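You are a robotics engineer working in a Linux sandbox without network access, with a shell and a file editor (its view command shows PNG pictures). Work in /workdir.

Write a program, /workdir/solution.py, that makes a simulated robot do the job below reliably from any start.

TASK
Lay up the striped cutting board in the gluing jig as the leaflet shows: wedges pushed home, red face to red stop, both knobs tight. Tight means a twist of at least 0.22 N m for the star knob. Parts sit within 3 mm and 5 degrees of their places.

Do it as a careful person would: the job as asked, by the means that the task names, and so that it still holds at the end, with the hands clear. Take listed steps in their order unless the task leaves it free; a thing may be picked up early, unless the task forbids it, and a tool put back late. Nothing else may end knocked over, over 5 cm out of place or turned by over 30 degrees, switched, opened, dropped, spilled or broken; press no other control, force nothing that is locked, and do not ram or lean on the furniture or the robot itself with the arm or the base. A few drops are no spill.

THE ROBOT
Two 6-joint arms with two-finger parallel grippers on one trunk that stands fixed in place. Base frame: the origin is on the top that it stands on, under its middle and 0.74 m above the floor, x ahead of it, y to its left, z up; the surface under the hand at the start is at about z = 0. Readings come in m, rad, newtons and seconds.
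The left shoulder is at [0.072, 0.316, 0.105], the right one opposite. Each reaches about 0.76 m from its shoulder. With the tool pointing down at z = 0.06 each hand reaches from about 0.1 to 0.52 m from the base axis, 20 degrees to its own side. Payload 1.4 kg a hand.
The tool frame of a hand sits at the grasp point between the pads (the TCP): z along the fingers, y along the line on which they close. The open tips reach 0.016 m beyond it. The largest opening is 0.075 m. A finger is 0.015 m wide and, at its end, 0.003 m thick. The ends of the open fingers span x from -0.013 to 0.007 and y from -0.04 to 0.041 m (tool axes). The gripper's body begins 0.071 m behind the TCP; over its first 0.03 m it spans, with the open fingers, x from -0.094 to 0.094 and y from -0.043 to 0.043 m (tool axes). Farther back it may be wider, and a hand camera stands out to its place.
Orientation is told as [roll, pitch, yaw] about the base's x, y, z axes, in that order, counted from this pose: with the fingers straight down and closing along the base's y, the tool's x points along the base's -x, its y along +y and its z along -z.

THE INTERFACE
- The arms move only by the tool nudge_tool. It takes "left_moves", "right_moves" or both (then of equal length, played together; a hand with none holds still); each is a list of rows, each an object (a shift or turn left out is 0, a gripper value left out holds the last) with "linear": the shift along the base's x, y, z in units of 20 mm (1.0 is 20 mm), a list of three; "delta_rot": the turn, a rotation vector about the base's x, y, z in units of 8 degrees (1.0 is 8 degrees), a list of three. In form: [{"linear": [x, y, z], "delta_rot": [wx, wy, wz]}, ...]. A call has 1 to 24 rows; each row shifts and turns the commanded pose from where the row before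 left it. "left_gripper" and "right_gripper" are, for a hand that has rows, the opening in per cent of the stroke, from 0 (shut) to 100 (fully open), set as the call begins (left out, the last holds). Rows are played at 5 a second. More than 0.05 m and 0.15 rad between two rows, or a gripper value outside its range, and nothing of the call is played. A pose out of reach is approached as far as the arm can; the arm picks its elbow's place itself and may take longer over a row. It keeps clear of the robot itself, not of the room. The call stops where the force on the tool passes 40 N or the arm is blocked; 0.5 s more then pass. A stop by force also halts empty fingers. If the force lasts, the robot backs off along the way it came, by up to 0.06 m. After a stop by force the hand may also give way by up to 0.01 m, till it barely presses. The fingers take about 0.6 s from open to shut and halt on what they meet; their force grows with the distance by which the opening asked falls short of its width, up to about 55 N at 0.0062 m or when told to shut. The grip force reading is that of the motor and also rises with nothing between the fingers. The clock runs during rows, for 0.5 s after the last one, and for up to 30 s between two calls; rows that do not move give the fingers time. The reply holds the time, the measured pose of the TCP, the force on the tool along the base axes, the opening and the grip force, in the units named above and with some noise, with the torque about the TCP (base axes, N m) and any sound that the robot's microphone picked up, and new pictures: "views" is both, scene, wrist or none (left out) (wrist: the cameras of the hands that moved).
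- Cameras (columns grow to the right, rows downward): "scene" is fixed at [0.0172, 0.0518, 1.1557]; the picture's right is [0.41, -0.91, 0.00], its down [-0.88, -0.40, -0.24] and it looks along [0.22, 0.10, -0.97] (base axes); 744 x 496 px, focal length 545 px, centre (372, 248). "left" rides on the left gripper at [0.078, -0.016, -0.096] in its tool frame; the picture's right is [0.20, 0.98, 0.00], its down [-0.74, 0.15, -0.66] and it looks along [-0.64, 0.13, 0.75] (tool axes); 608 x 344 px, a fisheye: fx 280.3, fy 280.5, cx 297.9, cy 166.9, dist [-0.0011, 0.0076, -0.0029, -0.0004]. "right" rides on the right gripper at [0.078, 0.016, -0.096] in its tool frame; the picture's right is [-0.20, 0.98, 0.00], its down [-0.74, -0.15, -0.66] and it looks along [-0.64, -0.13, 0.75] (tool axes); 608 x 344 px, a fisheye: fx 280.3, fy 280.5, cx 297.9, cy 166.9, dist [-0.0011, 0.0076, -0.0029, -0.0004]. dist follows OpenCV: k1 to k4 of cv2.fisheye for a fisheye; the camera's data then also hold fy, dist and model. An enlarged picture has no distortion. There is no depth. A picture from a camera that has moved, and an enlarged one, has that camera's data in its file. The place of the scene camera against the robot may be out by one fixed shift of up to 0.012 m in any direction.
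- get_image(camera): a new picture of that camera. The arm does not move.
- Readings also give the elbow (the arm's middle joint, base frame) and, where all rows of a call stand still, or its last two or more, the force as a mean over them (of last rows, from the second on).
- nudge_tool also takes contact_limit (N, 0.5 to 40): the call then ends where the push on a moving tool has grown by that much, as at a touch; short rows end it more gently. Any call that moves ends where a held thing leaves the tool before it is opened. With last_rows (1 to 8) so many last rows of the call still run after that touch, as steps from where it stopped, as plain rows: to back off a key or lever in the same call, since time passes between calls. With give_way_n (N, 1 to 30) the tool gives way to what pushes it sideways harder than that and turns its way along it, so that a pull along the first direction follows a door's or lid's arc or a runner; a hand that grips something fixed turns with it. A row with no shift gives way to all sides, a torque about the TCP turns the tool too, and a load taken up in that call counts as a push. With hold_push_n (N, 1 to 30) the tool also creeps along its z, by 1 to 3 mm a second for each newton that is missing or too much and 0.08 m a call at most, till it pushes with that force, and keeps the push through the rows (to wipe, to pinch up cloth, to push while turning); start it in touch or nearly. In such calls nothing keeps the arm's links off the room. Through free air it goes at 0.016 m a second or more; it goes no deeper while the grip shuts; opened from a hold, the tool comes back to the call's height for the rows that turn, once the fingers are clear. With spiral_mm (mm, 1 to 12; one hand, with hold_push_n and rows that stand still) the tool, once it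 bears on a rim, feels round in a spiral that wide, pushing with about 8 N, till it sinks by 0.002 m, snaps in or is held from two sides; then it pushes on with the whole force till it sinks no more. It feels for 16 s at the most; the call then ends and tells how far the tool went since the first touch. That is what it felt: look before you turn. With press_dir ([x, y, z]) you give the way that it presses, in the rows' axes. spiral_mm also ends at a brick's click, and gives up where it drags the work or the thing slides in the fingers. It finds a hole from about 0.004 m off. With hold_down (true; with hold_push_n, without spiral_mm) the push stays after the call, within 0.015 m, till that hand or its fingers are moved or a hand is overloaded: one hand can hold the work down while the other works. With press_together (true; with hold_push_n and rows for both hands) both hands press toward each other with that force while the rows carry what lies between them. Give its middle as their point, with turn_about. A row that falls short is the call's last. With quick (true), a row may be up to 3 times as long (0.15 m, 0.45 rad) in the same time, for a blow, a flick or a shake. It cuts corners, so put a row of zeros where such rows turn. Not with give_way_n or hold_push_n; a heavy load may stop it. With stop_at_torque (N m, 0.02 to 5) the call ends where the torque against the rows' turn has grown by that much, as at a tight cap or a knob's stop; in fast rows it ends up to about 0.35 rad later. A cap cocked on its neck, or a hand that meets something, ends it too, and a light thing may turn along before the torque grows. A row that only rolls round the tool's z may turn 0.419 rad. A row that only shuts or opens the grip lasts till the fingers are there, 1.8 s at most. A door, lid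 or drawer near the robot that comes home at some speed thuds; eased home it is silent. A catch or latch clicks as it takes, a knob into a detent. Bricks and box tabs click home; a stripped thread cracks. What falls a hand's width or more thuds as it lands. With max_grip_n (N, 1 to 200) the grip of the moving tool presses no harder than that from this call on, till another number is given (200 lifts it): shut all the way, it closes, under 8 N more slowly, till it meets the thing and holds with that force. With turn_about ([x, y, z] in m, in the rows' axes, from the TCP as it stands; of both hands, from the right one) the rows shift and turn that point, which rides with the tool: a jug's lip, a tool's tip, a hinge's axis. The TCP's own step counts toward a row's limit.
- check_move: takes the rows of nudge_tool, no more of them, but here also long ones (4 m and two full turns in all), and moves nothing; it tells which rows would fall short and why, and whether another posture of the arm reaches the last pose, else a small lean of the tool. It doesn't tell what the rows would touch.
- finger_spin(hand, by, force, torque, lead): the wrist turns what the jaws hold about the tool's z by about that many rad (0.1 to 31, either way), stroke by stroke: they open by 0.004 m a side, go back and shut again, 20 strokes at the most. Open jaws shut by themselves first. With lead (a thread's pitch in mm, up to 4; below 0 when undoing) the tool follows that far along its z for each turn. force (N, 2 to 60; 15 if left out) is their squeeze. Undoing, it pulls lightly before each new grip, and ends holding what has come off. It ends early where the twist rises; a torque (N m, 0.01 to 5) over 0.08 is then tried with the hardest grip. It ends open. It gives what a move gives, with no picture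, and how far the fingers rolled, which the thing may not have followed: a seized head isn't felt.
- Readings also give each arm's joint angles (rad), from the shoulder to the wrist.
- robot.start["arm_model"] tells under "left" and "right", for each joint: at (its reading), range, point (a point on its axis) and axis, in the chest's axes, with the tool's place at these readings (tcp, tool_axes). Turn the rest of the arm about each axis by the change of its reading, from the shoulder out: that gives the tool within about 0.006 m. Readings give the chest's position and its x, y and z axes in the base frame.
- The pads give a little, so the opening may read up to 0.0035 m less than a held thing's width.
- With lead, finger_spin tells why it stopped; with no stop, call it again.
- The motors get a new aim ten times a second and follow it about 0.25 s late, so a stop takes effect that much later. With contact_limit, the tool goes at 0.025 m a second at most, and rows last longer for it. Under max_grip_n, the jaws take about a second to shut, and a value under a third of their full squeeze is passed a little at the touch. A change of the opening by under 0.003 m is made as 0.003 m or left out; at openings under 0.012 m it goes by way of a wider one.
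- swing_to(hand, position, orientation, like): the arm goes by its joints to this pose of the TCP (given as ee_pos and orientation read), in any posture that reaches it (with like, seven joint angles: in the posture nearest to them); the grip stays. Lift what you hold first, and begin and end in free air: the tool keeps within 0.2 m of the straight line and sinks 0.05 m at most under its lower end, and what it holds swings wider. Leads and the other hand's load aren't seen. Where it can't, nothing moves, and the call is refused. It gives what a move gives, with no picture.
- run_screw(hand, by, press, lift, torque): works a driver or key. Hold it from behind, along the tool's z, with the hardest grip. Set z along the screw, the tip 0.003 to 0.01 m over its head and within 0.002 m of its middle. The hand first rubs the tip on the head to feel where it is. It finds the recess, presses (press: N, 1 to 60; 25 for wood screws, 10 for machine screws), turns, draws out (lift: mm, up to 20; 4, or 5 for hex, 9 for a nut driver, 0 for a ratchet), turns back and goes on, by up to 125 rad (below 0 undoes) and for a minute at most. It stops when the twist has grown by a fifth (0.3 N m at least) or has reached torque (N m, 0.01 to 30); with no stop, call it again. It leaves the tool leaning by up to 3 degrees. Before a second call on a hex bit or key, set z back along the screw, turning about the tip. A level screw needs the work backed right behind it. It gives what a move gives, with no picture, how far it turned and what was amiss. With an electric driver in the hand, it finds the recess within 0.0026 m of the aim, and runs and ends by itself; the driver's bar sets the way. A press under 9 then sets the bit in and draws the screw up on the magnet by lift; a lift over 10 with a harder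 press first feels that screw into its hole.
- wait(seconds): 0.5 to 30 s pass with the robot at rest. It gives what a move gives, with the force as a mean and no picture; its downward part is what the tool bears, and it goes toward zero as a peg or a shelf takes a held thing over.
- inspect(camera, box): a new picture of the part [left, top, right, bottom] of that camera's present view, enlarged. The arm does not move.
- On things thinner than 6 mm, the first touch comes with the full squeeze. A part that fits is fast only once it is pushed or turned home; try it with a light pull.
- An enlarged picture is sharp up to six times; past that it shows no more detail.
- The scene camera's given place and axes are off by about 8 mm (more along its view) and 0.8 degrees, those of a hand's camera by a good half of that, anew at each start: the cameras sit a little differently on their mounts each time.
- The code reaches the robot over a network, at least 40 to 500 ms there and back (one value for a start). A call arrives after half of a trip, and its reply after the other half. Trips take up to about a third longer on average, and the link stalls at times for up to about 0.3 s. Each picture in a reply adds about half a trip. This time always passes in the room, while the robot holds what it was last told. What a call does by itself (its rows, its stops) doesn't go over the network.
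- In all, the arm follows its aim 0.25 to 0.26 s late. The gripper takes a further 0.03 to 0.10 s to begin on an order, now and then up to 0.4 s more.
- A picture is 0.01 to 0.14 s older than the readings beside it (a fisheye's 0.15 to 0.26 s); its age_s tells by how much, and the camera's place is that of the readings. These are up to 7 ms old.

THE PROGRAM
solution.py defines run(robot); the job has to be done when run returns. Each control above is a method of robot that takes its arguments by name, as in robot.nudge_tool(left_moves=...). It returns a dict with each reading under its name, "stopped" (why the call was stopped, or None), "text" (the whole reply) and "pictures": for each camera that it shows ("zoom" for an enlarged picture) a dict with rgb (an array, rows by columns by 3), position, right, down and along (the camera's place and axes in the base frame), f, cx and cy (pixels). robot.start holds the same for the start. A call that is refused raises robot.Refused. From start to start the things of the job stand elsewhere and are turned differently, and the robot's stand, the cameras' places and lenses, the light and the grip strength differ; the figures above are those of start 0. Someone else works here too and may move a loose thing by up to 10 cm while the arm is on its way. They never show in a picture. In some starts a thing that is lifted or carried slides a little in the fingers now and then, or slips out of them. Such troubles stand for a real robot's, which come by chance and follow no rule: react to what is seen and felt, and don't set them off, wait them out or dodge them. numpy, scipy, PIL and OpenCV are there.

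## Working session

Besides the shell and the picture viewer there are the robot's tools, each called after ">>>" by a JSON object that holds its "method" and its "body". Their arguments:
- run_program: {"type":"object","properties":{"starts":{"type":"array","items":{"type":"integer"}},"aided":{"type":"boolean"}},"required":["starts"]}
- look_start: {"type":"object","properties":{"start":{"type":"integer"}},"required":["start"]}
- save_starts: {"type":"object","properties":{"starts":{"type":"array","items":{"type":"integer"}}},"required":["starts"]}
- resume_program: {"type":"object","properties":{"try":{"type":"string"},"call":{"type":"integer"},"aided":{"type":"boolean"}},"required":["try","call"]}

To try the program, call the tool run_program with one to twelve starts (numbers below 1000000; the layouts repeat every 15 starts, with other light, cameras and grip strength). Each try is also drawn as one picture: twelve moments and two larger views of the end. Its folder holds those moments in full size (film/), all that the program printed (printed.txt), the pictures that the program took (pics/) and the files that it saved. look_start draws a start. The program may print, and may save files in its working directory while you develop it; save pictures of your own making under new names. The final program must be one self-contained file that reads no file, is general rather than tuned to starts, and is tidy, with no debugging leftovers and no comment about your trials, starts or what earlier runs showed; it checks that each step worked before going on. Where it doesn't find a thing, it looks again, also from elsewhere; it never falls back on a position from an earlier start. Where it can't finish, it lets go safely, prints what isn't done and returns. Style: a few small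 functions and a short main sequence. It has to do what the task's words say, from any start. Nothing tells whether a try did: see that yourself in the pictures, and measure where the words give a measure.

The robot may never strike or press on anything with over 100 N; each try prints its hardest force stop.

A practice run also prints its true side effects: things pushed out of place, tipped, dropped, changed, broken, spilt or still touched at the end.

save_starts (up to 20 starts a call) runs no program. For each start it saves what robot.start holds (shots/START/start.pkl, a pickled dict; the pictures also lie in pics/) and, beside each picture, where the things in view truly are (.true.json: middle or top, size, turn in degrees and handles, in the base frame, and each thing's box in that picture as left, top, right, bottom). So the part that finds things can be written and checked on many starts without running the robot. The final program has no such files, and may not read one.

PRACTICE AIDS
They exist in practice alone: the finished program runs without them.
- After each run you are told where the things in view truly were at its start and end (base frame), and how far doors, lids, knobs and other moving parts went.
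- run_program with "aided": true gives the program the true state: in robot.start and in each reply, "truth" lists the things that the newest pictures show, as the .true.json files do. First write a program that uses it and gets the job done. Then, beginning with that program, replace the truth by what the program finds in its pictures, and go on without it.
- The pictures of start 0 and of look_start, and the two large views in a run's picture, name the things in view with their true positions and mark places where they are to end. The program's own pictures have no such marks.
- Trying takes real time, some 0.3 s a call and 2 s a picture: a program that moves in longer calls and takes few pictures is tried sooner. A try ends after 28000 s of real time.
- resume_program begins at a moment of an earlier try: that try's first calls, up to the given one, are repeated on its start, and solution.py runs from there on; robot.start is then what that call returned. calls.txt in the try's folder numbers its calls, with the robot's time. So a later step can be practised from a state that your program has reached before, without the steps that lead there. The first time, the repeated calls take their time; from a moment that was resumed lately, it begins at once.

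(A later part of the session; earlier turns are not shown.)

View /workdir/runs/002_start0/z0.png

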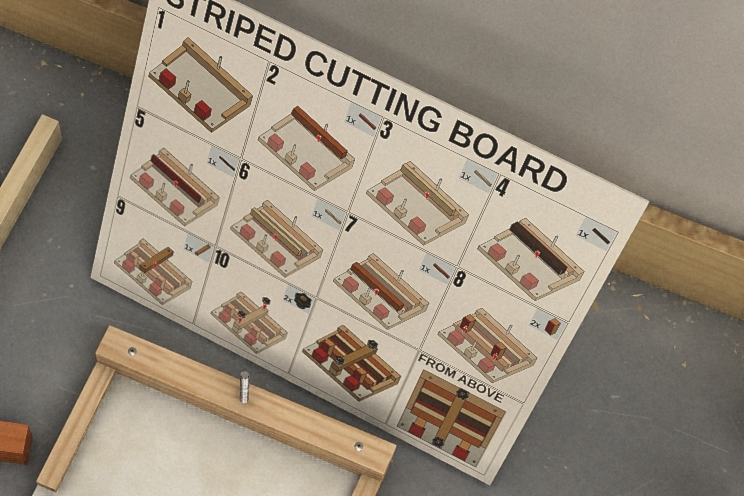

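View /workdir/runs/002_start0/z3.png

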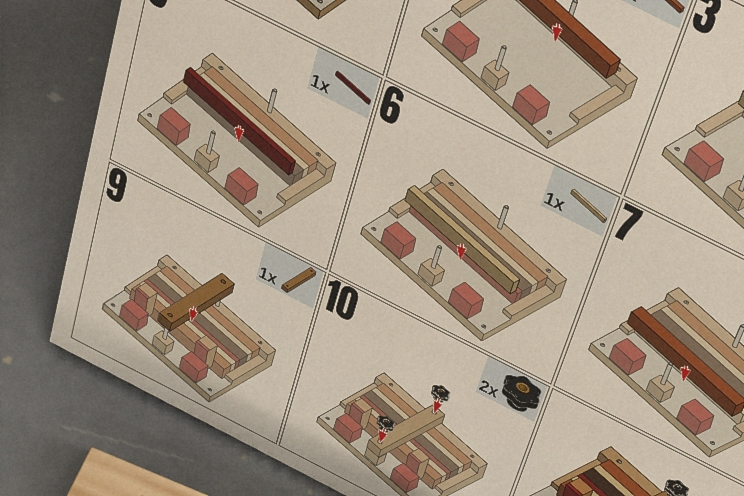

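View /workdir/runs/002_start0/z4.png

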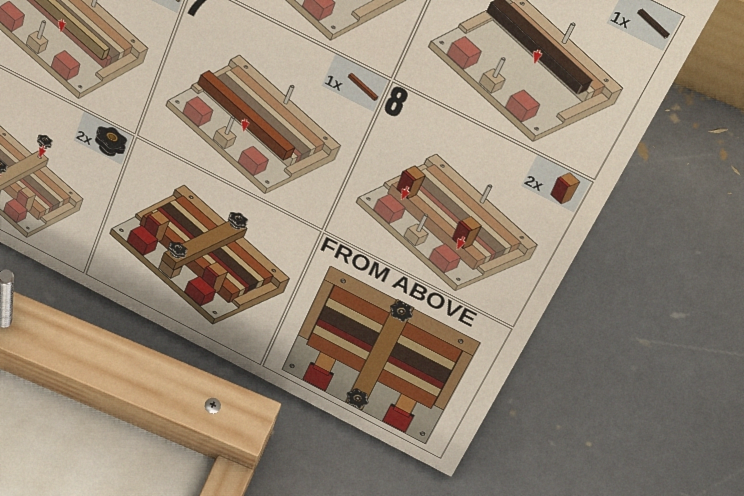

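View /workdir/runs/002_start0/z5.png

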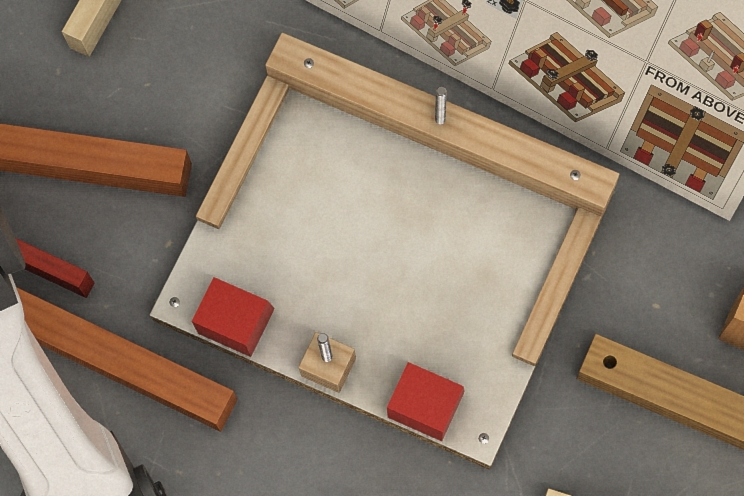

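View /workdir/runs/002_start0/film.png

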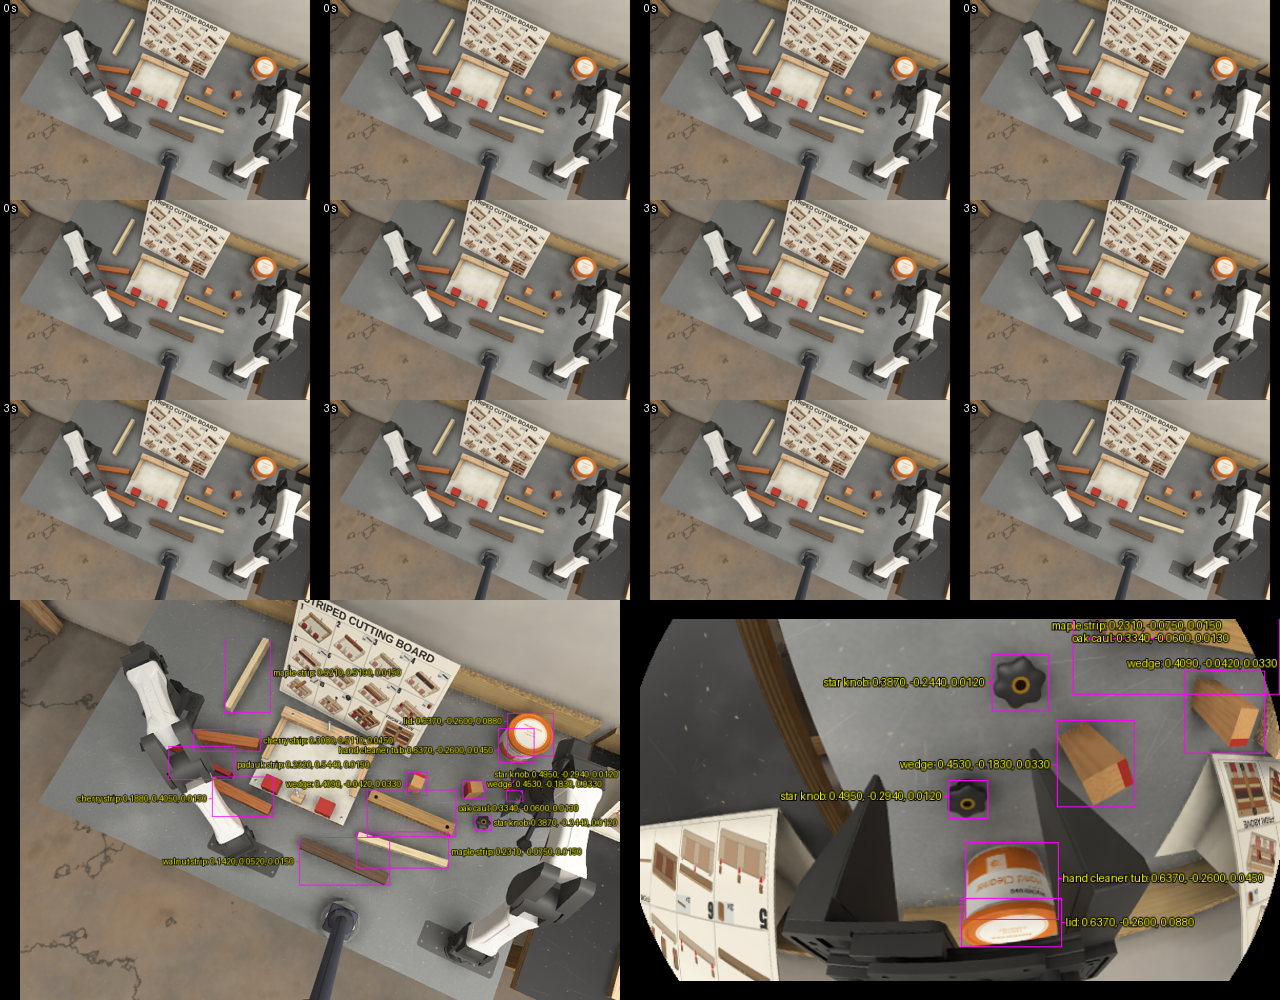

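```bash
cd /workdir; mkdir -p dev; cat > dev/mont.py <<'E'
import sys
from PIL import Image, ImageDraw
def mont(files,out,cols=2,scale=1.0,labels=None):
    ims=[Image.open(f).convert('RGB') if isinstance(f,str) else (f if isinstance(f,Image.Image) else Image.fromarray(f)) for f in files]
    w=max(i.width for i in ims);h=max(i.height for i in ims)
    w2,h2=int(w*scale),int(h*scale)
    rows=(len(ims)+cols-1)//cols
    M=Image.new('RGB',(w2*cols,h2*rows))
    for k,i in enumerate(ims):
        i=i.resize((int(i.width*scale),int(i.height*scale)),Image.LANCZOS)
        d=ImageDraw.Draw(i); d.text((4,4),str(labels[k] if labels else (files[k][-28:] if isinstance(files[k],str) else k)),fill=(255,255,0))
        M.paste(i,((k%cols)*w2,(k//cols)*h2))
    M.save(out)
if __name__=='__main__':
    mont(sys.argv[4:],sys.argv[1],int(sys.argv[2]),float(sys.argv[3]))
E
python3 dev/mont.py dev/m1.png 2 1 shots/{1,2,3,4,5,6}/pics/000_scene.png; python3 dev/mont.py dev/m2.png 2 1 shots/{7,8,9,10}/pics/000_scene.png;  python3 dev/mont.py dev/m3.png 2 1 shots/{11,12,13,14}/pics/000_scene.png
python3 - <<'E'
import json,pickle
for s in range(15):
    t=json.load(open(f'shots/{s}/pics/000_scene.true.json'))['things']
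    st=pickle.load(open(f'shots/{s}/start.pkl','rb'))
    print(s,st['left_ee_pos'],st['right_ee_pos'],st['chest position'],st['pictures']['scene']['position'],st['pictures']['scene']['f'], st['arm_model']['left']['point'][0],st['arm_model']['right']['point'][0])
    for x in t: print('   ',x['name'],x['centre'],x['size'],x['yaw'],x['tilt'])
E
```

```text
0 [0.2516, 0.599, 0.0996] [0.397, -0.2949, 0.1223] [-0.0001, 0.0002, 0.105] [0.0172 0.0518 1.1557] 545.1 [0.06, 0.3, -0.0409] [0.06, -0.3, -0.0409]
    cherry strip [0.308, 0.511, 0.015] [0.24, 0.028, 0.03] -74.0 0
    maple strip [0.231, -0.075, 0.015] [0.24, 0.018, 0.03] 96.0 0
    walnut strip [0.142, 0.052, 0.015] [0.24, 0.03, 0.03] -89.0 0
    padauk strip [0.232, 0.544, 0.015] [0.24, 0.014, 0.03] -91.0 0
    maple strip [0.521, 0.519, 0.015] [0.24, 0.018, 0.03] 179.0 0
    cherry strip [0.188, 0.405, 0.015] [0.24, 0.028, 0.03] 88.0 0
    wedge [0.453, -0.183, 0.033] [0.03, 0.038, 0.065] -151.0 0
    wedge [0.409, -0.042, 0.033] [0.03, 0.038, 0.065] 90.0 0
    oak caul [0.334, -0.06, 0.013] [0.032, 0.238, 0.025] 0.0 0
    star knob [0.387, -0.244, 0.012] [0.038, 0.038, 0.024] 105.0 0
    star knob [0.495, -0.294, 0.012] [0.038, 0.038, 0.024] -11.0 0
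    lid [0.637, -0.26, 0.088] [0.118, 0.118, 0.01] -90.0 0
    hand cleaner tub [0.637, -0.26, 0.045] [0.11, 0.11, 0.089] -90.0 0
1 [0.2186, 0.5093, 0.1138] [0.3977, -0.2954, 0.1219] [-0.0, -0.0, 0.1052] [-0.9472 -0.9949  0.7015] 681.4 [0.06, 0.3, -0.0409] [0.06, -0.3, -0.0409]
    cherry strip [0.291, 0.518, 0.015] [0.24, 0.028, 0.03] -88.0 0
    maple strip [0.117, 0.046, 0.015] [0.24, 0.018, 0.03] 99.0 0
    walnut strip [0.292, -0.204, 0.015] [0.24, 0.03, 0.03] -86.0 0
    padauk strip [0.574, 0.534, 0.015] [0.24, 0.014, 0.03] -67.0 0
    maple strip [0.397, 0.544, 0.015] [0.24, 0.018, 0.03] -94.0 0
    cherry strip [0.153, 0.465, 0.015] [0.24, 0.028, 0.03] 134.0 0
    wedge [0.231, -0.157, 0.033] [0.03, 0.038, 0.065] 174.0 0
    wedge [0.575, -0.186, 0.033] [0.03, 0.038, 0.065] -107.0 0
    oak caul [0.39, -0.152, 0.013] [0.032, 0.238, 0.025] -6.0 0
    star knob [0.191, -0.095, 0.012] [0.038, 0.038, 0.024] -17.0 0
    star knob [0.485, -0.162, 0.012] [0.038, 0.038, 0.024] 70.0 0
    lid [0.637, -0.31, 0.088] [0.118, 0.118, 0.01] -90.0 0
    hand cleaner tub [0.637, -0.31, 0.045] [0.11, 0.11, 0.089] -90.0 0
2 [0.398, 0.2938, 0.1144] [0.3979, -0.2951, 0.1223] [0.0002, -0.0001, 0.1048] [-0.1962  1.4502  0.5097] 681.4 [0.06, 0.3, -0.0409] [0.06, -0.3, -0.0409]
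    cherry strip [0.37, 0.631, 0.015] [0.24, 0.028, 0.03] 94.0 0
    maple strip [0.165, 0.067, 0.015] [0.24, 0.018, 0.03] 82.0 0
    walnut strip [0.3, -0.066, 0.015] [0.24, 0.03, 0.03] -92.0 0
    padauk strip [0.143, 0.611, 0.015] [0.24, 0.014, 0.03] -49.0 0
    maple strip [0.452, 0.619, 0.015] [0.24, 0.018, 0.03] -86.0 0
    cherry strip [0.277, 0.598, 0.015] [0.24, 0.028, 0.03] -92.0 0
    wedge [0.404, -0.003, 0.033] [0.03, 0.038, 0.065] 53.0 0
    wedge [0.499, -0.185, 0.033] [0.03, 0.038, 0.065] -112.0 0
    oak caul [0.384, -0.191, 0.013] [0.032, 0.238, 0.025] -174.0 0
    star knob [0.495, -0.059, 0.012] [0.038, 0.038, 0.024] 163.0 0
    leaflet [0.601, 0.272, 0.133] [0.42, 0.193, 0.265] -93.0 0
    lid [0.637, -0.21, 0.088] [0.118, 0.118, 0.01] -90.0 0
    hand cleaner tub [0.637, -0.21, 0.045] [0.11, 0.11, 0.089] -90.0 0
    leaflet [0.586, -0.67, 0.133] [0.42, 0.193, 0.265] -90.0 0
    narrow rail [0.172, -0.641, 0.01] [0.045, 0.02, 0.13] -89.0 90
3 [0.234, 0.6105, 0.1115] [0.3986, -0.2951, 0.1215] [0.0001, 0.0, 0.1049] [-0.5889 -1.3698  0.5922] 681.4 [0.06, 0.3, -0.0409] [0.06, -0.3, -0.0409]
    cherry strip [0.366, 0.569, 0.015] [0.24, 0.028, 0.03] -85.0 0
    maple strip [0.324, -0.085, 0.015] [0.24, 0.018, 0.03] -92.0 0
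    walnut strip [0.155, 0.004, 0.015] [0.24, 0.03, 0.03] 71.0 0
    padauk strip [0.192, 0.489, 0.015] [0.24, 0.014, 0.03] -127.0 0
    maple strip [0.522, 0.585, 0.015] [0.24, 0.018, 0.03] 123.0 0
    cherry strip [0.304, 0.515, 0.015] [0.24, 0.028, 0.03] -92.0 0
    wedge [0.418, 0.021, 0.033] [0.03, 0.038, 0.065] -4.0 0
    wedge [0.511, -0.052, 0.033] [0.03, 0.038, 0.065] 155.0 0
    oak caul [0.369, -0.194, 0.013] [0.032, 0.238, 0.025] -180.0 0
    star knob [0.521, -0.175, 0.012] [0.038, 0.038, 0.024] 66.0 0
    star knob [0.482, -0.244, 0.012] [0.038, 0.038, 0.024] -155.0 0
    lid [0.637, -0.26, 0.088] [0.118, 0.118, 0.01] -90.0 0
    hand cleaner tub [0.637, -0.26, 0.045] [0.11, 0.11, 0.089] -90.0 0
4 [0.2045, 0.5179, 0.1135] [0.3979, -0.2948, 0.1223] [0.0, 0.0, 0.1051] [-0.3548 -0.4585  0.4166] 631.8 [0.06, 0.3, -0.0409] [0.06, -0.3, -0.0409]
    cherry strip [0.367, 0.565, 0.015] [0.24, 0.028, 0.03] -92.0 0
    maple strip [0.192, 0.163, 0.015] [0.24, 0.018, 0.03] -79.0 0
    walnut strip [0.296, -0.09, 0.015] [0.24, 0.03, 0.03] -82.0 0
    padauk strip [0.16, 0.568, 0.015] [0.24, 0.014, 0.03] -94.0 0
    maple strip [0.529, 0.513, 0.015] [0.24, 0.018, 0.03] 48.0 0
    cherry strip [0.303, 0.519, 0.015] [0.24, 0.028, 0.03] -90.0 0
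    wedge [0.347, -0.252, 0.033] [0.03, 0.038, 0.065] 149.0 0
    wedge [0.53, -0.106, 0.033] [0.03, 0.038, 0.065] 88.0 0
    oak caul [0.372, -0.067, 0.013] [0.032, 0.238, 0.025] 2.0 0
    star knob [0.126, -0.005, 0.012] [0.038, 0.038, 0.024] -83.0 0
    star knob [0.184, -0.159, 0.012] [0.038, 0.038, 0.024] -136.0 0
    lid [0.637, -0.26, 0.088] [0.118, 0.118, 0.01] -90.0 0
    hand cleaner tub [0.637, -0.26, 0.045] [0.11, 0.11, 0.089] -90.0 0
5 [0.3978, 0.2944, 0.1189] [0.3977, -0.2953, 0.1255] [-0.0, -0.0, 0.105] [-0.2992 -0.529   0.4412] 629.3 [0.06, 0.3, -0.0409] [0.06, -0.3, -0.0409]
    cherry strip [0.358, 0.623, 0.015] [0.24, 0.028, 0.03] -84.0 0
    maple strip [0.119, 0.029, 0.015] [0.24, 0.018, 0.03] -110.0 0
    walnut strip [0.299, -0.02, 0.015] [0.24, 0.03, 0.03] -89.0 0
    padauk strip [0.052, 0.515, 0.015] [0.24, 0.014, 0.03] 113.0 0
    maple strip [0.42, 0.614, 0.015] [0.24, 0.018, 0.03] -92.0 0
    cherry strip [0.289, 0.586, 0.015] [0.24, 0.028, 0.03] -88.0 0
    wedge [0.4, 0.096, 0.033] [0.03, 0.038, 0.065] -38.0 0
    wedge [0.404, -0.026, 0.033] [0.03, 0.038, 0.065] 84.0 0
    oak caul [0.453, -0.217, 0.013] [0.032, 0.238, 0.025] 116.0 0
    star knob [0.465, 0.072, 0.012] [0.038, 0.038, 0.024] -176.0 0
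    star knob [0.573, 0.012, 0.012] [0.038, 0.038, 0.024] 0.0 0
    leaflet [0.612, 0.298, 0.133] [0.42, 0.193, 0.265] -92.0 0
    lid [0.637, -0.21, 0.088] [0.118, 0.118, 0.01] -90.0 0
    hand cleaner tub [0.637, -0.21, 0.045] [0.11, 0.11, 0.089] -90.0 0
    leaflet [0.586, -0.67, 0.133] [0.42, 0.193, 0.265] -90.0 0
    narrow rail [0.172, -0.641, 0.01] [0.045, 0.02, 0.13] -89.0 90
6 [0.3987, 0.2947, 0.1144] [0.3981, -0.2944, 0.1218] [0.0001, -0.0, 0.105] [-0.5414 -0.4214  0.429 ] 681.4 [0.06, 0.3, -0.0409] [0.06, -0.3, -0.0409]
    cherry strip [0.449, 0.58, 0.015] [0.24, 0.028, 0.03] 85.0 0
    maple strip [0.216, -0.014, 0.015] [0.24, 0.018, 0.03] -89.0 0
    walnut strip [0.299, -0.006, 0.015] [0.24, 0.03, 0.03] -82.0 0
    padauk strip [0.147, 0.25, 0.015] [0.24, 0.014, 0.03] -99.0 0
    maple strip [0.375, 0.571, 0.015] [0.24, 0.018, 0.03] -95.0 0
    cherry strip [0.127, 0.653, 0.015] [0.24, 0.028, 0.03] 80.0 0
    wedge [0.098, -0.022, 0.033] [0.03, 0.038, 0.065] 158.0 0
    wedge [0.483, 0.273, 0.033] [0.03, 0.038, 0.065] -5.0 0
    oak caul [0.376, -0.037, 0.013] [0.032, 0.238, 0.025] -1.0 0
    star knob [0.459, 0.084, 0.012] [0.038, 0.038, 0.024] 148.0 0
    star knob [0.463, -0.097, 0.012] [0.038, 0.038, 0.024] -173.0 0
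    leaflet [0.623, 0.251, 0.133] [0.42, 0.193, 0.265] -91.0 0
    lid [0.637, -0.21, 0.088] [0.118, 0.118, 0.01] -90.0 0
    hand cleaner tub [0.637, -0.21, 0.045] [0.11, 0.11, 0.089] -90.0 0
    leaflet [0.586, -0.67, 0.133] [0.42, 0.193, 0.265] -90.0 0
7 [0.1945, 0.5236, 0.1156] [0.3871, -0.2172, 0.1239] [0.0001, 0.0002, 0.1053] [-0.5646 -0.1585  0.4329] 664.6 [0.06, 0.3, -0.0409] [0.06, -0.3, -0.0409]
    cherry strip [0.639, 0.394, 0.015] [0.24, 0.028, 0.03] -127.0 0
    maple strip [0.213, 0.264, 0.015] [0.24, 0.018, 0.03] 47.0 0
    walnut strip [0.157, 0.017, 0.015] [0.24, 0.03, 0.03] -130.0 0
    padauk strip [0.28, 0.482, 0.015] [0.24, 0.014, 0.03] -163.0 0
    maple strip [0.702, 0.338, 0.015] [0.24, 0.018, 0.03] -134.0 0
    cherry strip [0.556, 0.568, 0.015] [0.24, 0.028, 0.03] 143.0 0
    wedge [0.042, 0.142, 0.033] [0.03, 0.038, 0.065] -28.0 0
    wedge [0.4, -0.093, 0.033] [0.03, 0.038, 0.065] -116.0 0
    oak caul [0.24, -0.056, 0.013] [0.032, 0.238, 0.025] -45.0 0
    star knob [0.042, -0.149, 0.012] [0.038, 0.038, 0.024] 29.0 0
    star knob [0.229, -0.174, 0.012] [0.038, 0.038, 0.024] -33.0 0
    lid [0.267, -0.351, 0.088] [0.118, 0.118, 0.01] -135.0 0
    hand cleaner tub [0.267, -0.351, 0.045] [0.11, 0.11, 0.089] -135.0 0
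    leaflet [0.627, 0.035, 0.133] [0.42, 0.193, 0.265] -135.0 0
8 [0.3975, 0.2943, 0.108] [0.3978, -0.2945, 0.1224] [-0.0001, -0.0001, 0.1051] [-0.3589  1.0399  0.3808] 604.5 [0.06, 0.3, -0.0409] [0.06, -0.3, -0.0409]
    cherry strip [0.378, 0.58, 0.015] [0.24, 0.028, 0.03] -63.0 0
    maple strip [0.113, 0.032, 0.015] [0.24, 0.018, 0.03] -71.0 0
    walnut strip [0.282, -0.069, 0.015] [0.24, 0.03, 0.03] -100.0 0
    padauk strip [0.218, 0.558, 0.015] [0.24, 0.014, 0.03] -101.0 0
    maple strip [0.502, 0.677, 0.015] [0.24, 0.018, 0.03] -88.0 0
    cherry strip [0.079, 0.539, 0.015] [0.24, 0.028, 0.03] -119.0 0
    wedge [0.459, 0.056, 0.033] [0.03, 0.038, 0.065] 29.0 0
    wedge [0.488, 0.252, 0.033] [0.03, 0.038, 0.065] -163.0 0
    oak caul [0.367, -0.046, 0.013] [0.032, 0.238, 0.025] 4.0 0
    star knob [0.571, -0.042, 0.012] [0.038, 0.038, 0.024] 89.0 0
    star knob [0.503, -0.154, 0.012] [0.038, 0.038, 0.024] -81.0 0
    leaflet [0.621, 0.28, 0.133] [0.42, 0.193, 0.265] -90.0 0
    lid [0.637, -0.21, 0.088] [0.118, 0.118, 0.01] -90.0 0
    hand cleaner tub [0.637, -0.21, 0.045] [0.11, 0.11, 0.089] -90.0 0
    leaflet [0.586, -0.67, 0.133] [0.42, 0.193, 0.265] -90.0 0
    narrow rail [0.172, -0.641, 0.01] [0.045, 0.02, 0.13] -89.0 90
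9 [0.2062, 0.5168, 0.1155] [0.3979, -0.2946, 0.1233] [0.0, -0.0001, 0.1051] [-0.2685 -0.6327  0.395 ] 681.4 [0.06, 0.3, -0.0409] [0.06, -0.3, -0.0409]
    cherry strip [0.364, 0.556, 0.015] [0.24, 0.028, 0.03] -89.0 0
    maple strip [0.156, 0.153, 0.015] [0.24, 0.018, 0.03] 109.0 0
    walnut strip [0.281, -0.095, 0.015] [0.24, 0.03, 0.03] -101.0 0
    padauk strip [0.121, 0.574, 0.015] [0.24, 0.014, 0.03] 128.0 0
    maple strip [0.551, 0.597, 0.015] [0.24, 0.018, 0.03] 55.0 0
    cherry strip [0.278, 0.524, 0.015] [0.24, 0.028, 0.03] -96.0 0
    wedge [0.444, -0.186, 0.033] [0.03, 0.038, 0.065] 169.0 0
    wedge [0.36, 0.041, 0.033] [0.03, 0.038, 0.065] 57.0 0
    oak caul [0.369, -0.188, 0.013] [0.032, 0.238, 0.025] -173.0 0
    star knob [0.168, 0.001, 0.012] [0.038, 0.038, 0.024] -90.0 0
    star knob [0.451, -0.093, 0.012] [0.038, 0.038, 0.024] -64.0 0
    lid [0.637, -0.26, 0.088] [0.118, 0.118, 0.01] -90.0 0
    hand cleaner tub [0.637, -0.26, 0.045] [0.11, 0.11, 0.089] -90.0 0
10 [0.3977, 0.2943, 0.12] [0.3986, -0.2947, 0.1259] [-0.0001, 0.0001, 0.105] [-0.0512  1.4974  0.4545] 681.4 [0.06, 0.3, -0.0409] [0.06, -0.3, -0.0409]
    cherry strip [0.328, 0.537, 0.015] [0.24, 0.028, 0.03] -109.0 0
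    maple strip [0.232, -0.095, 0.015] [0.24, 0.018, 0.03] -92.0 0
    walnut strip [0.305, -0.072, 0.015] [0.24, 0.03, 0.03] -85.0 0
    padauk strip [0.079, 0.503, 0.015] [0.24, 0.014, 0.03] -54.0 0
    maple strip [0.446, 0.508, 0.015] [0.24, 0.018, 0.03] -101.0 0
    cherry strip [0.234, 0.611, 0.015] [0.24, 0.028, 0.03] 94.0 0
    wedge [0.161, 0.141, 0.033] [0.03, 0.038, 0.065] -51.0 0
    wedge [0.398, -0.277, 0.033] [0.03, 0.038, 0.065] -114.0 0
    oak caul [0.441, -0.056, 0.013] [0.032, 0.238, 0.025] 12.0 0
    star knob [0.43, -0.214, 0.012] [0.038, 0.038, 0.024] 76.0 0
    leaflet [0.63, 0.263, 0.133] [0.42, 0.193, 0.265] -91.0 0
    lid [0.637, -0.26, 0.088] [0.118, 0.118, 0.01] -90.0 0
    hand cleaner tub [0.637, -0.26, 0.045] [0.11, 0.11, 0.089] -90.0 0
11 [0.398, 0.2947, 0.1141] [0.3977, -0.2947, 0.122] [-0.0001, -0.0, 0.1051] [-0.5308  1.2241  1.3177] 681.4 [0.06, 0.3, -0.0409] [0.06, -0.3, -0.0409]
    cherry strip [0.411, 0.54, 0.015] [0.24, 0.028, 0.03] -91.0 0
    maple strip [0.239, -0.071, 0.015] [0.24, 0.018, 0.03] -87.0 0
    walnut strip [0.299, -0.086, 0.015] [0.24, 0.03, 0.03] -86.0 0
    padauk strip [0.233, 0.578, 0.015] [0.24, 0.014, 0.03] -86.0 0
    maple strip [0.615, 0.539, 0.015] [0.24, 0.018, 0.03] -108.0 0
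    cherry strip [0.314, 0.593, 0.015] [0.24, 0.028, 0.03] 102.0 0
    wedge [0.623, -0.075, 0.033] [0.03, 0.038, 0.065] 33.0 0
    wedge [0.18, 0.104, 0.033] [0.03, 0.038, 0.065] 57.0 0
    oak caul [0.413, -0.107, 0.013] [0.032, 0.238, 0.025] -23.0 0
    star knob [0.552, -0.17, 0.012] [0.038, 0.038, 0.024] -179.0 0
    star knob [0.131, -0.093, 0.012] [0.038, 0.038, 0.024] -112.0 0
    leaflet [0.605, 0.188, 0.133] [0.42, 0.193, 0.265] -84.0 0
    lid [0.637, -0.26, 0.088] [0.118, 0.118, 0.01] -90.0 0
    hand cleaner tub [0.637, -0.26, 0.045] [0.11, 0.11, 0.089] -90.0 0
12 [0.3967, 0.2943, 0.116] [0.3974, -0.2947, 0.1231] [0.0001, -0.0, 0.1051] [-0.5829  1.1607  0.6726] 681.4 [0.06, 0.3, -0.0409] [0.06, -0.3, -0.0409]
    cherry strip [0.297, 0.592, 0.015] [0.24, 0.028, 0.03] 94.0 0
    maple strip [0.187, -0.02, 0.015] [0.24, 0.018, 0.03] -91.0 0
    walnut strip [0.367, -0.253, 0.015] [0.24, 0.03, 0.03] -18.0 0
    padauk strip [0.037, 0.499, 0.015] [0.24, 0.014, 0.03] -156.0 0
    maple strip [0.399, 0.562, 0.015] [0.24, 0.018, 0.03] 105.0 0
    cherry strip [0.241, 0.547, 0.015] [0.24, 0.028, 0.03] -89.0 0
    wedge [0.496, -0.047, 0.033] [0.03, 0.038, 0.065] -95.0 0
    wedge [0.458, -0.136, 0.033] [0.03, 0.038, 0.065] -133.0 0
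    oak caul [0.248, -0.059, 0.013] [0.032, 0.238, 0.025] -7.0 0
    star knob [0.098, -0.058, 0.012] [0.038, 0.038, 0.024] -89.0 0
    star knob [0.106, 0.006, 0.012] [0.038, 0.038, 0.024] -127.0 0
    leaflet [0.577, 0.235, 0.133] [0.42, 0.193, 0.265] -91.0 0
    lid [0.587, -0.21, 0.088] [0.118, 0.118, 0.01] -90.0 0
    hand cleaner tub [0.587, -0.21, 0.045] [0.11, 0.11, 0.089] -90.0 0
    leaflet [0.536, -0.67, 0.133] [0.42, 0.193, 0.265] -90.0 0
13 [0.1875, 0.6295, 0.1091] [0.3971, -0.2947, 0.122] [-0.0, -0.0001, 0.105] [-0.6058 -1.2981  0.6293] 681.4 [0.06, 0.3, -0.0409] [0.06, -0.3, -0.0409]
    cherry strip [0.311, 0.58, 0.015] [0.24, 0.028, 0.03] -90.0 0
    maple strip [0.094, -0.004, 0.015] [0.24, 0.018, 0.03] 79.0 0
    walnut strip [0.211, -0.056, 0.015] [0.24, 0.03, 0.03] -80.0 0
    padauk strip [0.148, 0.634, 0.015] [0.24, 0.014, 0.03] 40.0 0
    maple strip [0.493, 0.641, 0.015] [0.24, 0.018, 0.03] 135.0 0
    cherry strip [0.364, 0.61, 0.015] [0.24, 0.028, 0.03] 93.0 0
    wedge [0.37, -0.085, 0.033] [0.03, 0.038, 0.065] -162.0 0
    wedge [0.369, -0.22, 0.033] [0.03, 0.038, 0.065] -105.0 0
    oak caul [0.303, -0.061, 0.013] [0.032, 0.238, 0.025] 172.0 0
    star knob [0.525, -0.082, 0.012] [0.038, 0.038, 0.024] -62.0 0
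    star knob [0.398, 0.013, 0.012] [0.038, 0.038, 0.024] -12.0 0
    lid [0.587, -0.21, 0.088] [0.118, 0.118, 0.01] -90.0 0
    hand cleaner tub [0.587, -0.21, 0.045] [0.11, 0.11, 0.089] -90.0 0
    leaflet [0.536, -0.67, 0.133] [0.42, 0.193, 0.265] -90.0 0
14 [0.1995, 0.6239, 0.1045] [0.398, -0.2945, 0.1224] [0.0001, 0.0001, 0.105] [-0.2983 -0.4779  0.5857] 681.4 [0.06, 0.3, -0.0409] [0.06, -0.3, -0.0409]
    cherry strip [0.377, 0.558, 0.015] [0.24, 0.028, 0.03] -85.0 0
    maple strip [0.237, -0.07, 0.015] [0.24, 0.018, 0.03] -91.0 0
    walnut strip [0.281, -0.053, 0.015] [0.24, 0.03, 0.03] -91.0 0
    padauk strip [0.141, 0.367, 0.015] [0.24, 0.014, 0.03] 83.0 0
    maple strip [0.444, 0.544, 0.015] [0.24, 0.018, 0.03] -85.0 0
    cherry strip [0.291, 0.562, 0.015] [0.24, 0.028, 0.03] -92.0 0
    wedge [0.184, 0.114, 0.033] [0.03, 0.038, 0.065] -154.0 0
    wedge [0.539, -0.09, 0.033] [0.03, 0.038, 0.065] -137.0 0
    oak caul [0.501, -0.008, 0.013] [0.032, 0.238, 0.025] -98.0 0
    star knob [0.167, 0.042, 0.012] [0.038, 0.038, 0.024] -45.0 0
    star knob [0.374, -0.146, 0.012] [0.038, 0.038, 0.024] -131.0 0
    lid [0.637, -0.26, 0.088] [0.118, 0.118, 0.01] -90.0 0
    hand cleaner tub [0.637, -0.26, 0.045] [0.11, 0.11, 0.089] -90.0 0
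```

View /workdir/dev/m1.png

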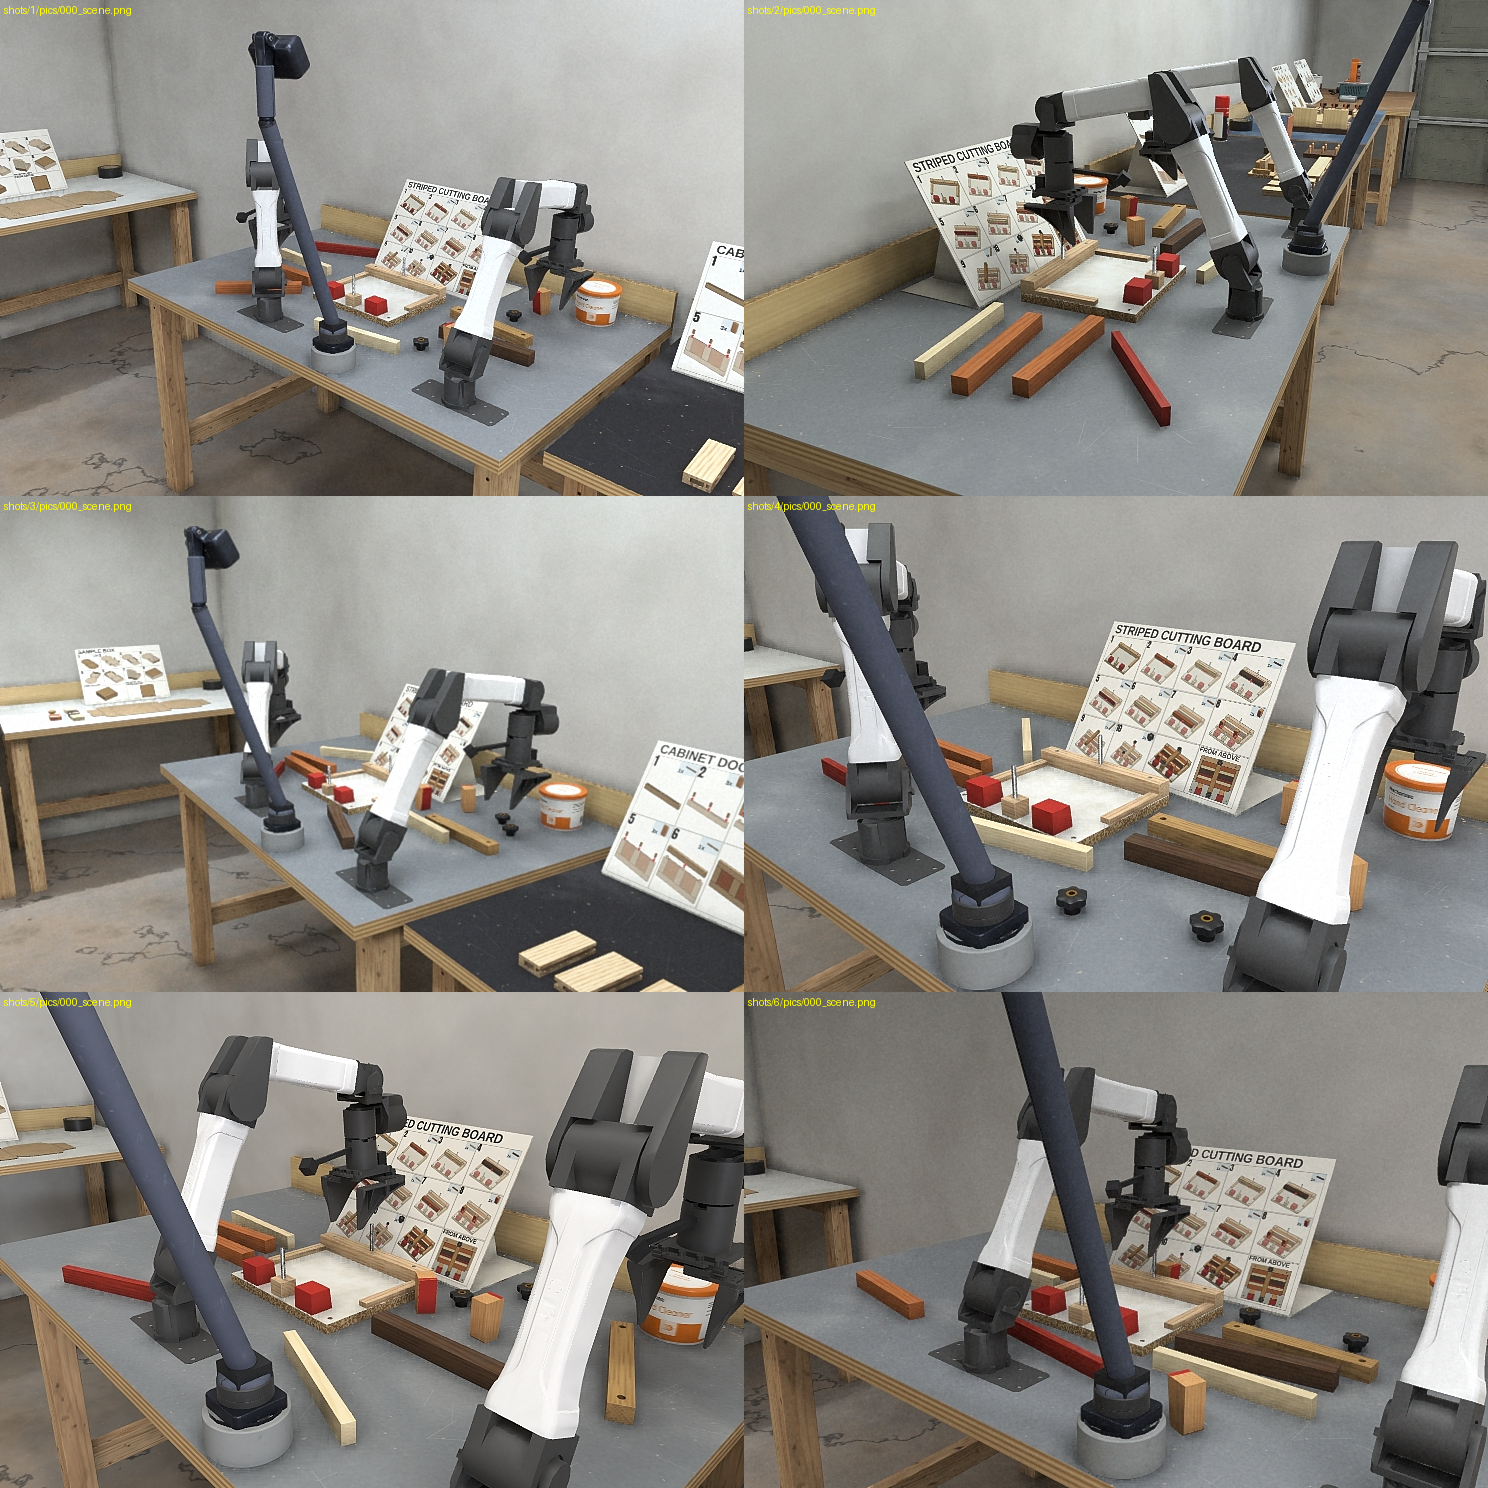

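View /workdir/dev/m2.png

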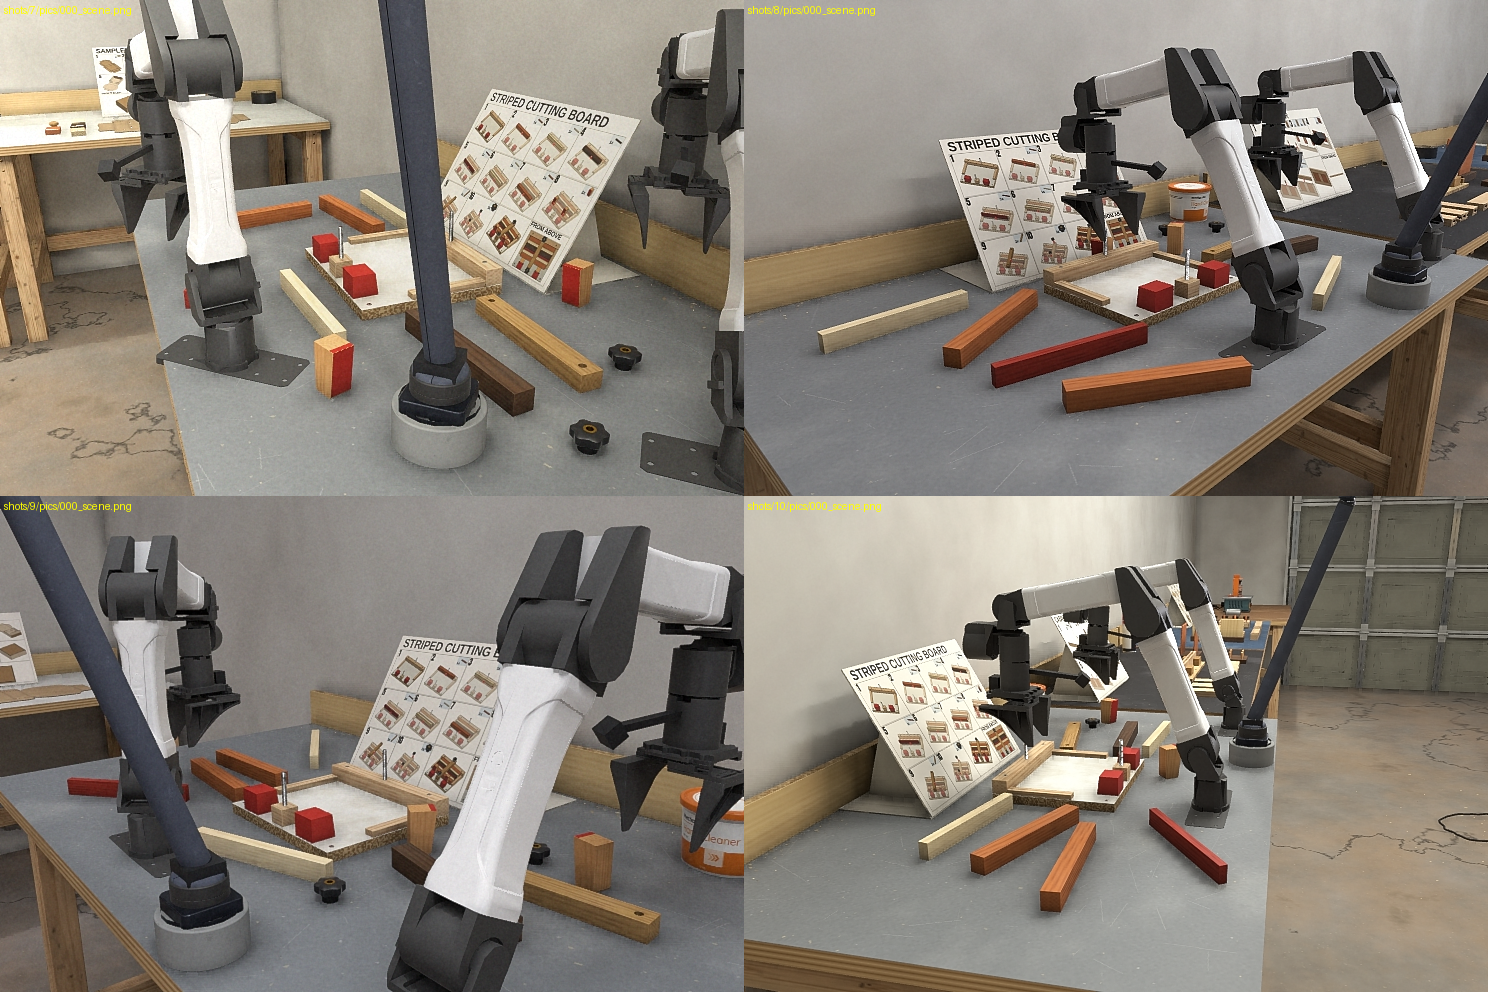

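View /workdir/dev/m3.png

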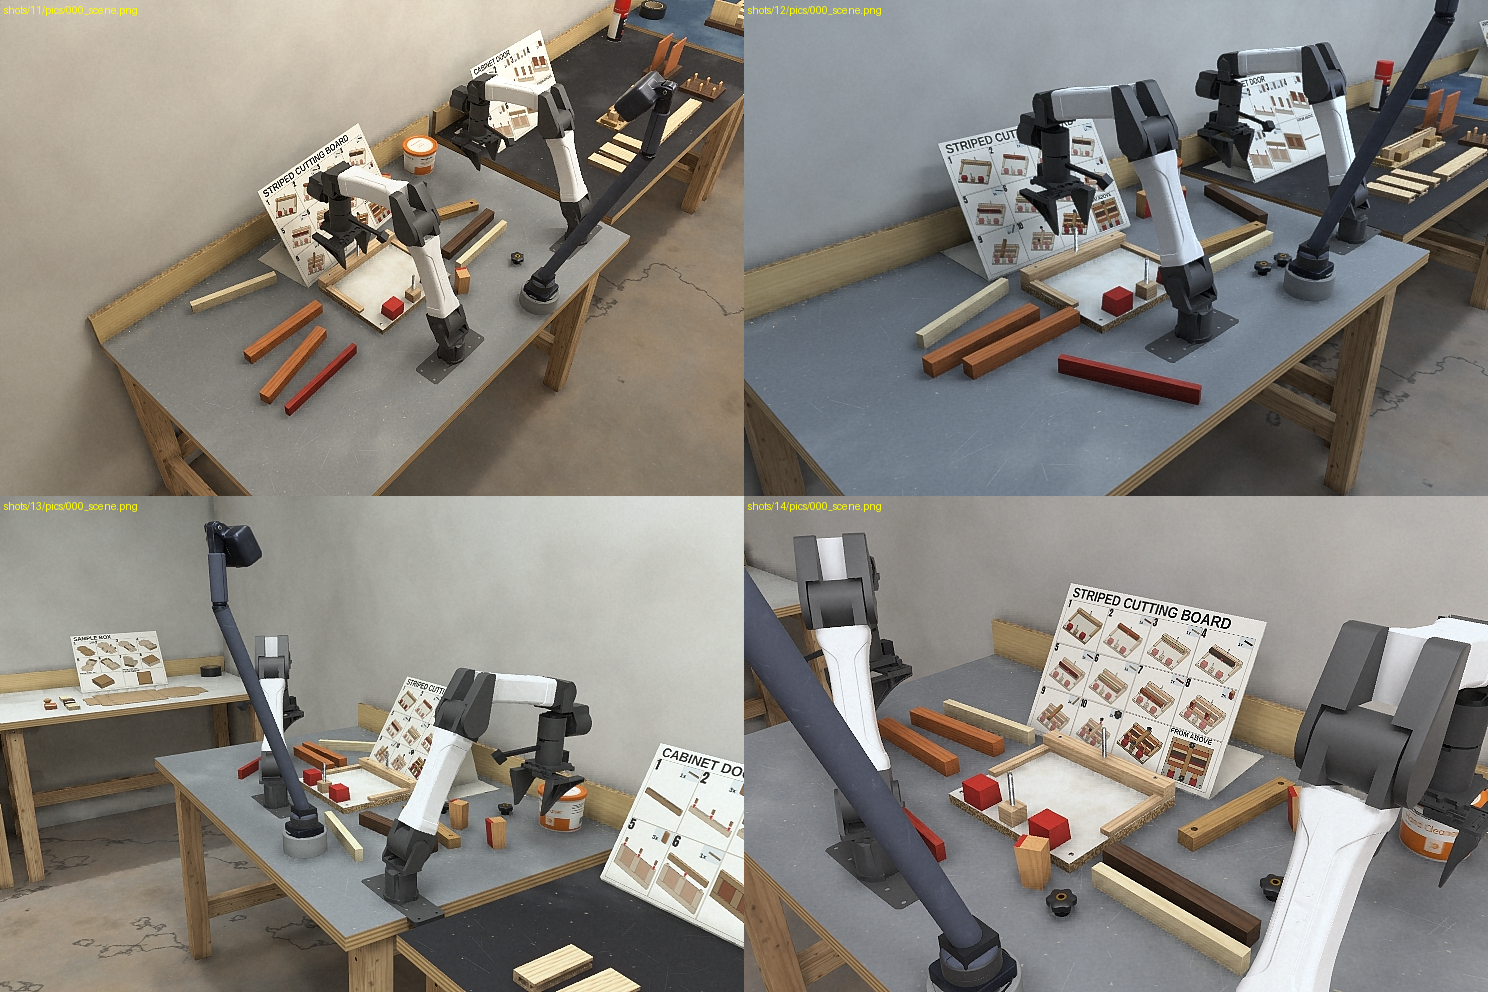

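```bash
cd /workdir
python3 - <<'E'
import pickle,numpy as np
from scipy.spatial.transform import Rotation as Ro
np.set_printoptions(precision=4,suppress=True,linewidth=160)
for s in (0,2,7):
  st=pickle.load(open(f'shots/{s}/start.pkl','rb'))
  for side in ('left','right'):
    m=st['arm_model'][side]
    at=np.array(m['at']);P=np.array(m['point']);A=np.array(m['axis'])
    def fk(q):
        R=np.eye(3);t=np.zeros(3);pts=[];axs=[]
        for i in range(7):
            pts.append(R@P[i]+t);axs.append(R@A[i])
            if i==2: continue
            Ri=Ro.from_rotvec(A[i]/np.linalg.norm(A[i])*(q[i]-at[i])).as_matrix()
            t=t+R@(P[i]-Ri@P[i]);R=R@Ri
        return np.array(pts),np.array(axs),R@np.array(m['tcp'])+t,R@np.array(m['tool_axes']).T
    p,a,t,R=fk([0,0,0,np.pi/2,np.pi/2,np.pi/2,0])
    print(s,side);print(np.c_[p,a]);print(t);print(R)
    if s>0: break
E
```

```text
0 left
[[ 0.06    0.3    -0.0409  0.      0.     -1.    ]
 [ 0.08    0.3     0.      0.      1.      0.    ]
 [ 0.08    0.3     0.      0.      0.      0.    ]
 [ 0.0799  0.3     0.264   0.      1.      0.    ]
 [ 0.325   0.3     0.324   0.      1.     -0.    ]
 [ 0.3645  0.3     0.25    1.      0.0001 -0.    ]
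 [ 0.325   0.3     0.2147  0.0001  0.0001  1.    ]]
[0.281  0.3    0.0837]
[[-1.     -0.     -0.0001]
 [-0.      1.     -0.0001]
 [ 0.0001 -0.     -1.    ]]
0 right
[[ 0.06   -0.3    -0.0409  0.      0.      1.    ]
 [ 0.08   -0.3     0.      0.0001  1.      0.    ]
 [ 0.08   -0.3     0.      0.      0.      0.    ]
 [ 0.0799 -0.2999  0.264   0.0001  1.      0.    ]
 [ 0.325  -0.3     0.324   0.0001  1.     -0.    ]
 [ 0.3645 -0.3     0.25   -1.      0.     -0.0002]
 [ 0.325  -0.3     0.2148  0.0001  0.     -1.    ]]
[ 0.2811 -0.3     0.0837]
[[-1.      0.      0.0001]
 [ 0.0001  1.      0.    ]
 [-0.0002  0.     -1.    ]]
2 left
[[ 0.06    0.3    -0.0409  0.      0.     -1.    ]
 [ 0.08    0.3    -0.     -0.      1.0001  0.    ]
 [ 0.08    0.3    -0.      0.      0.      0.    ]
 [ 0.08    0.2999  0.264  -0.      1.0001  0.    ]
 [ 0.325   0.3     0.324  -0.      1.0001  0.    ]
 [ 0.3645  0.3     0.2501  1.      0.      0.0001]
 [ 0.3249  0.3     0.2147 -0.0001 -0.      1.    ]]
[0.281  0.3    0.0838]
[[-1.     -0.0001  0.0001]
 [-0.0001  1.      0.    ]
 [-0.0001  0.0001 -1.    ]]
7 left
[[ 0.06    0.3    -0.0409  0.      0.     -1.    ]
 [ 0.0801  0.3     0.      0.0001  1.      0.    ]
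 [ 0.0801  0.3     0.      0.      0.      0.    ]
 [ 0.08    0.3     0.264   0.0001  1.     -0.    ]
 [ 0.325   0.3     0.324   0.0001  1.     -0.    ]
 [ 0.3645  0.2999  0.25    1.     -0.0001 -0.0002]
 [ 0.325   0.3     0.2147  0.0001 -0.0001  1.    ]]
[0.281  0.3    0.0837]
[[-1.      0.0001 -0.0001]
 [ 0.      1.      0.0001]
 [ 0.0002 -0.     -1.    ]]
```

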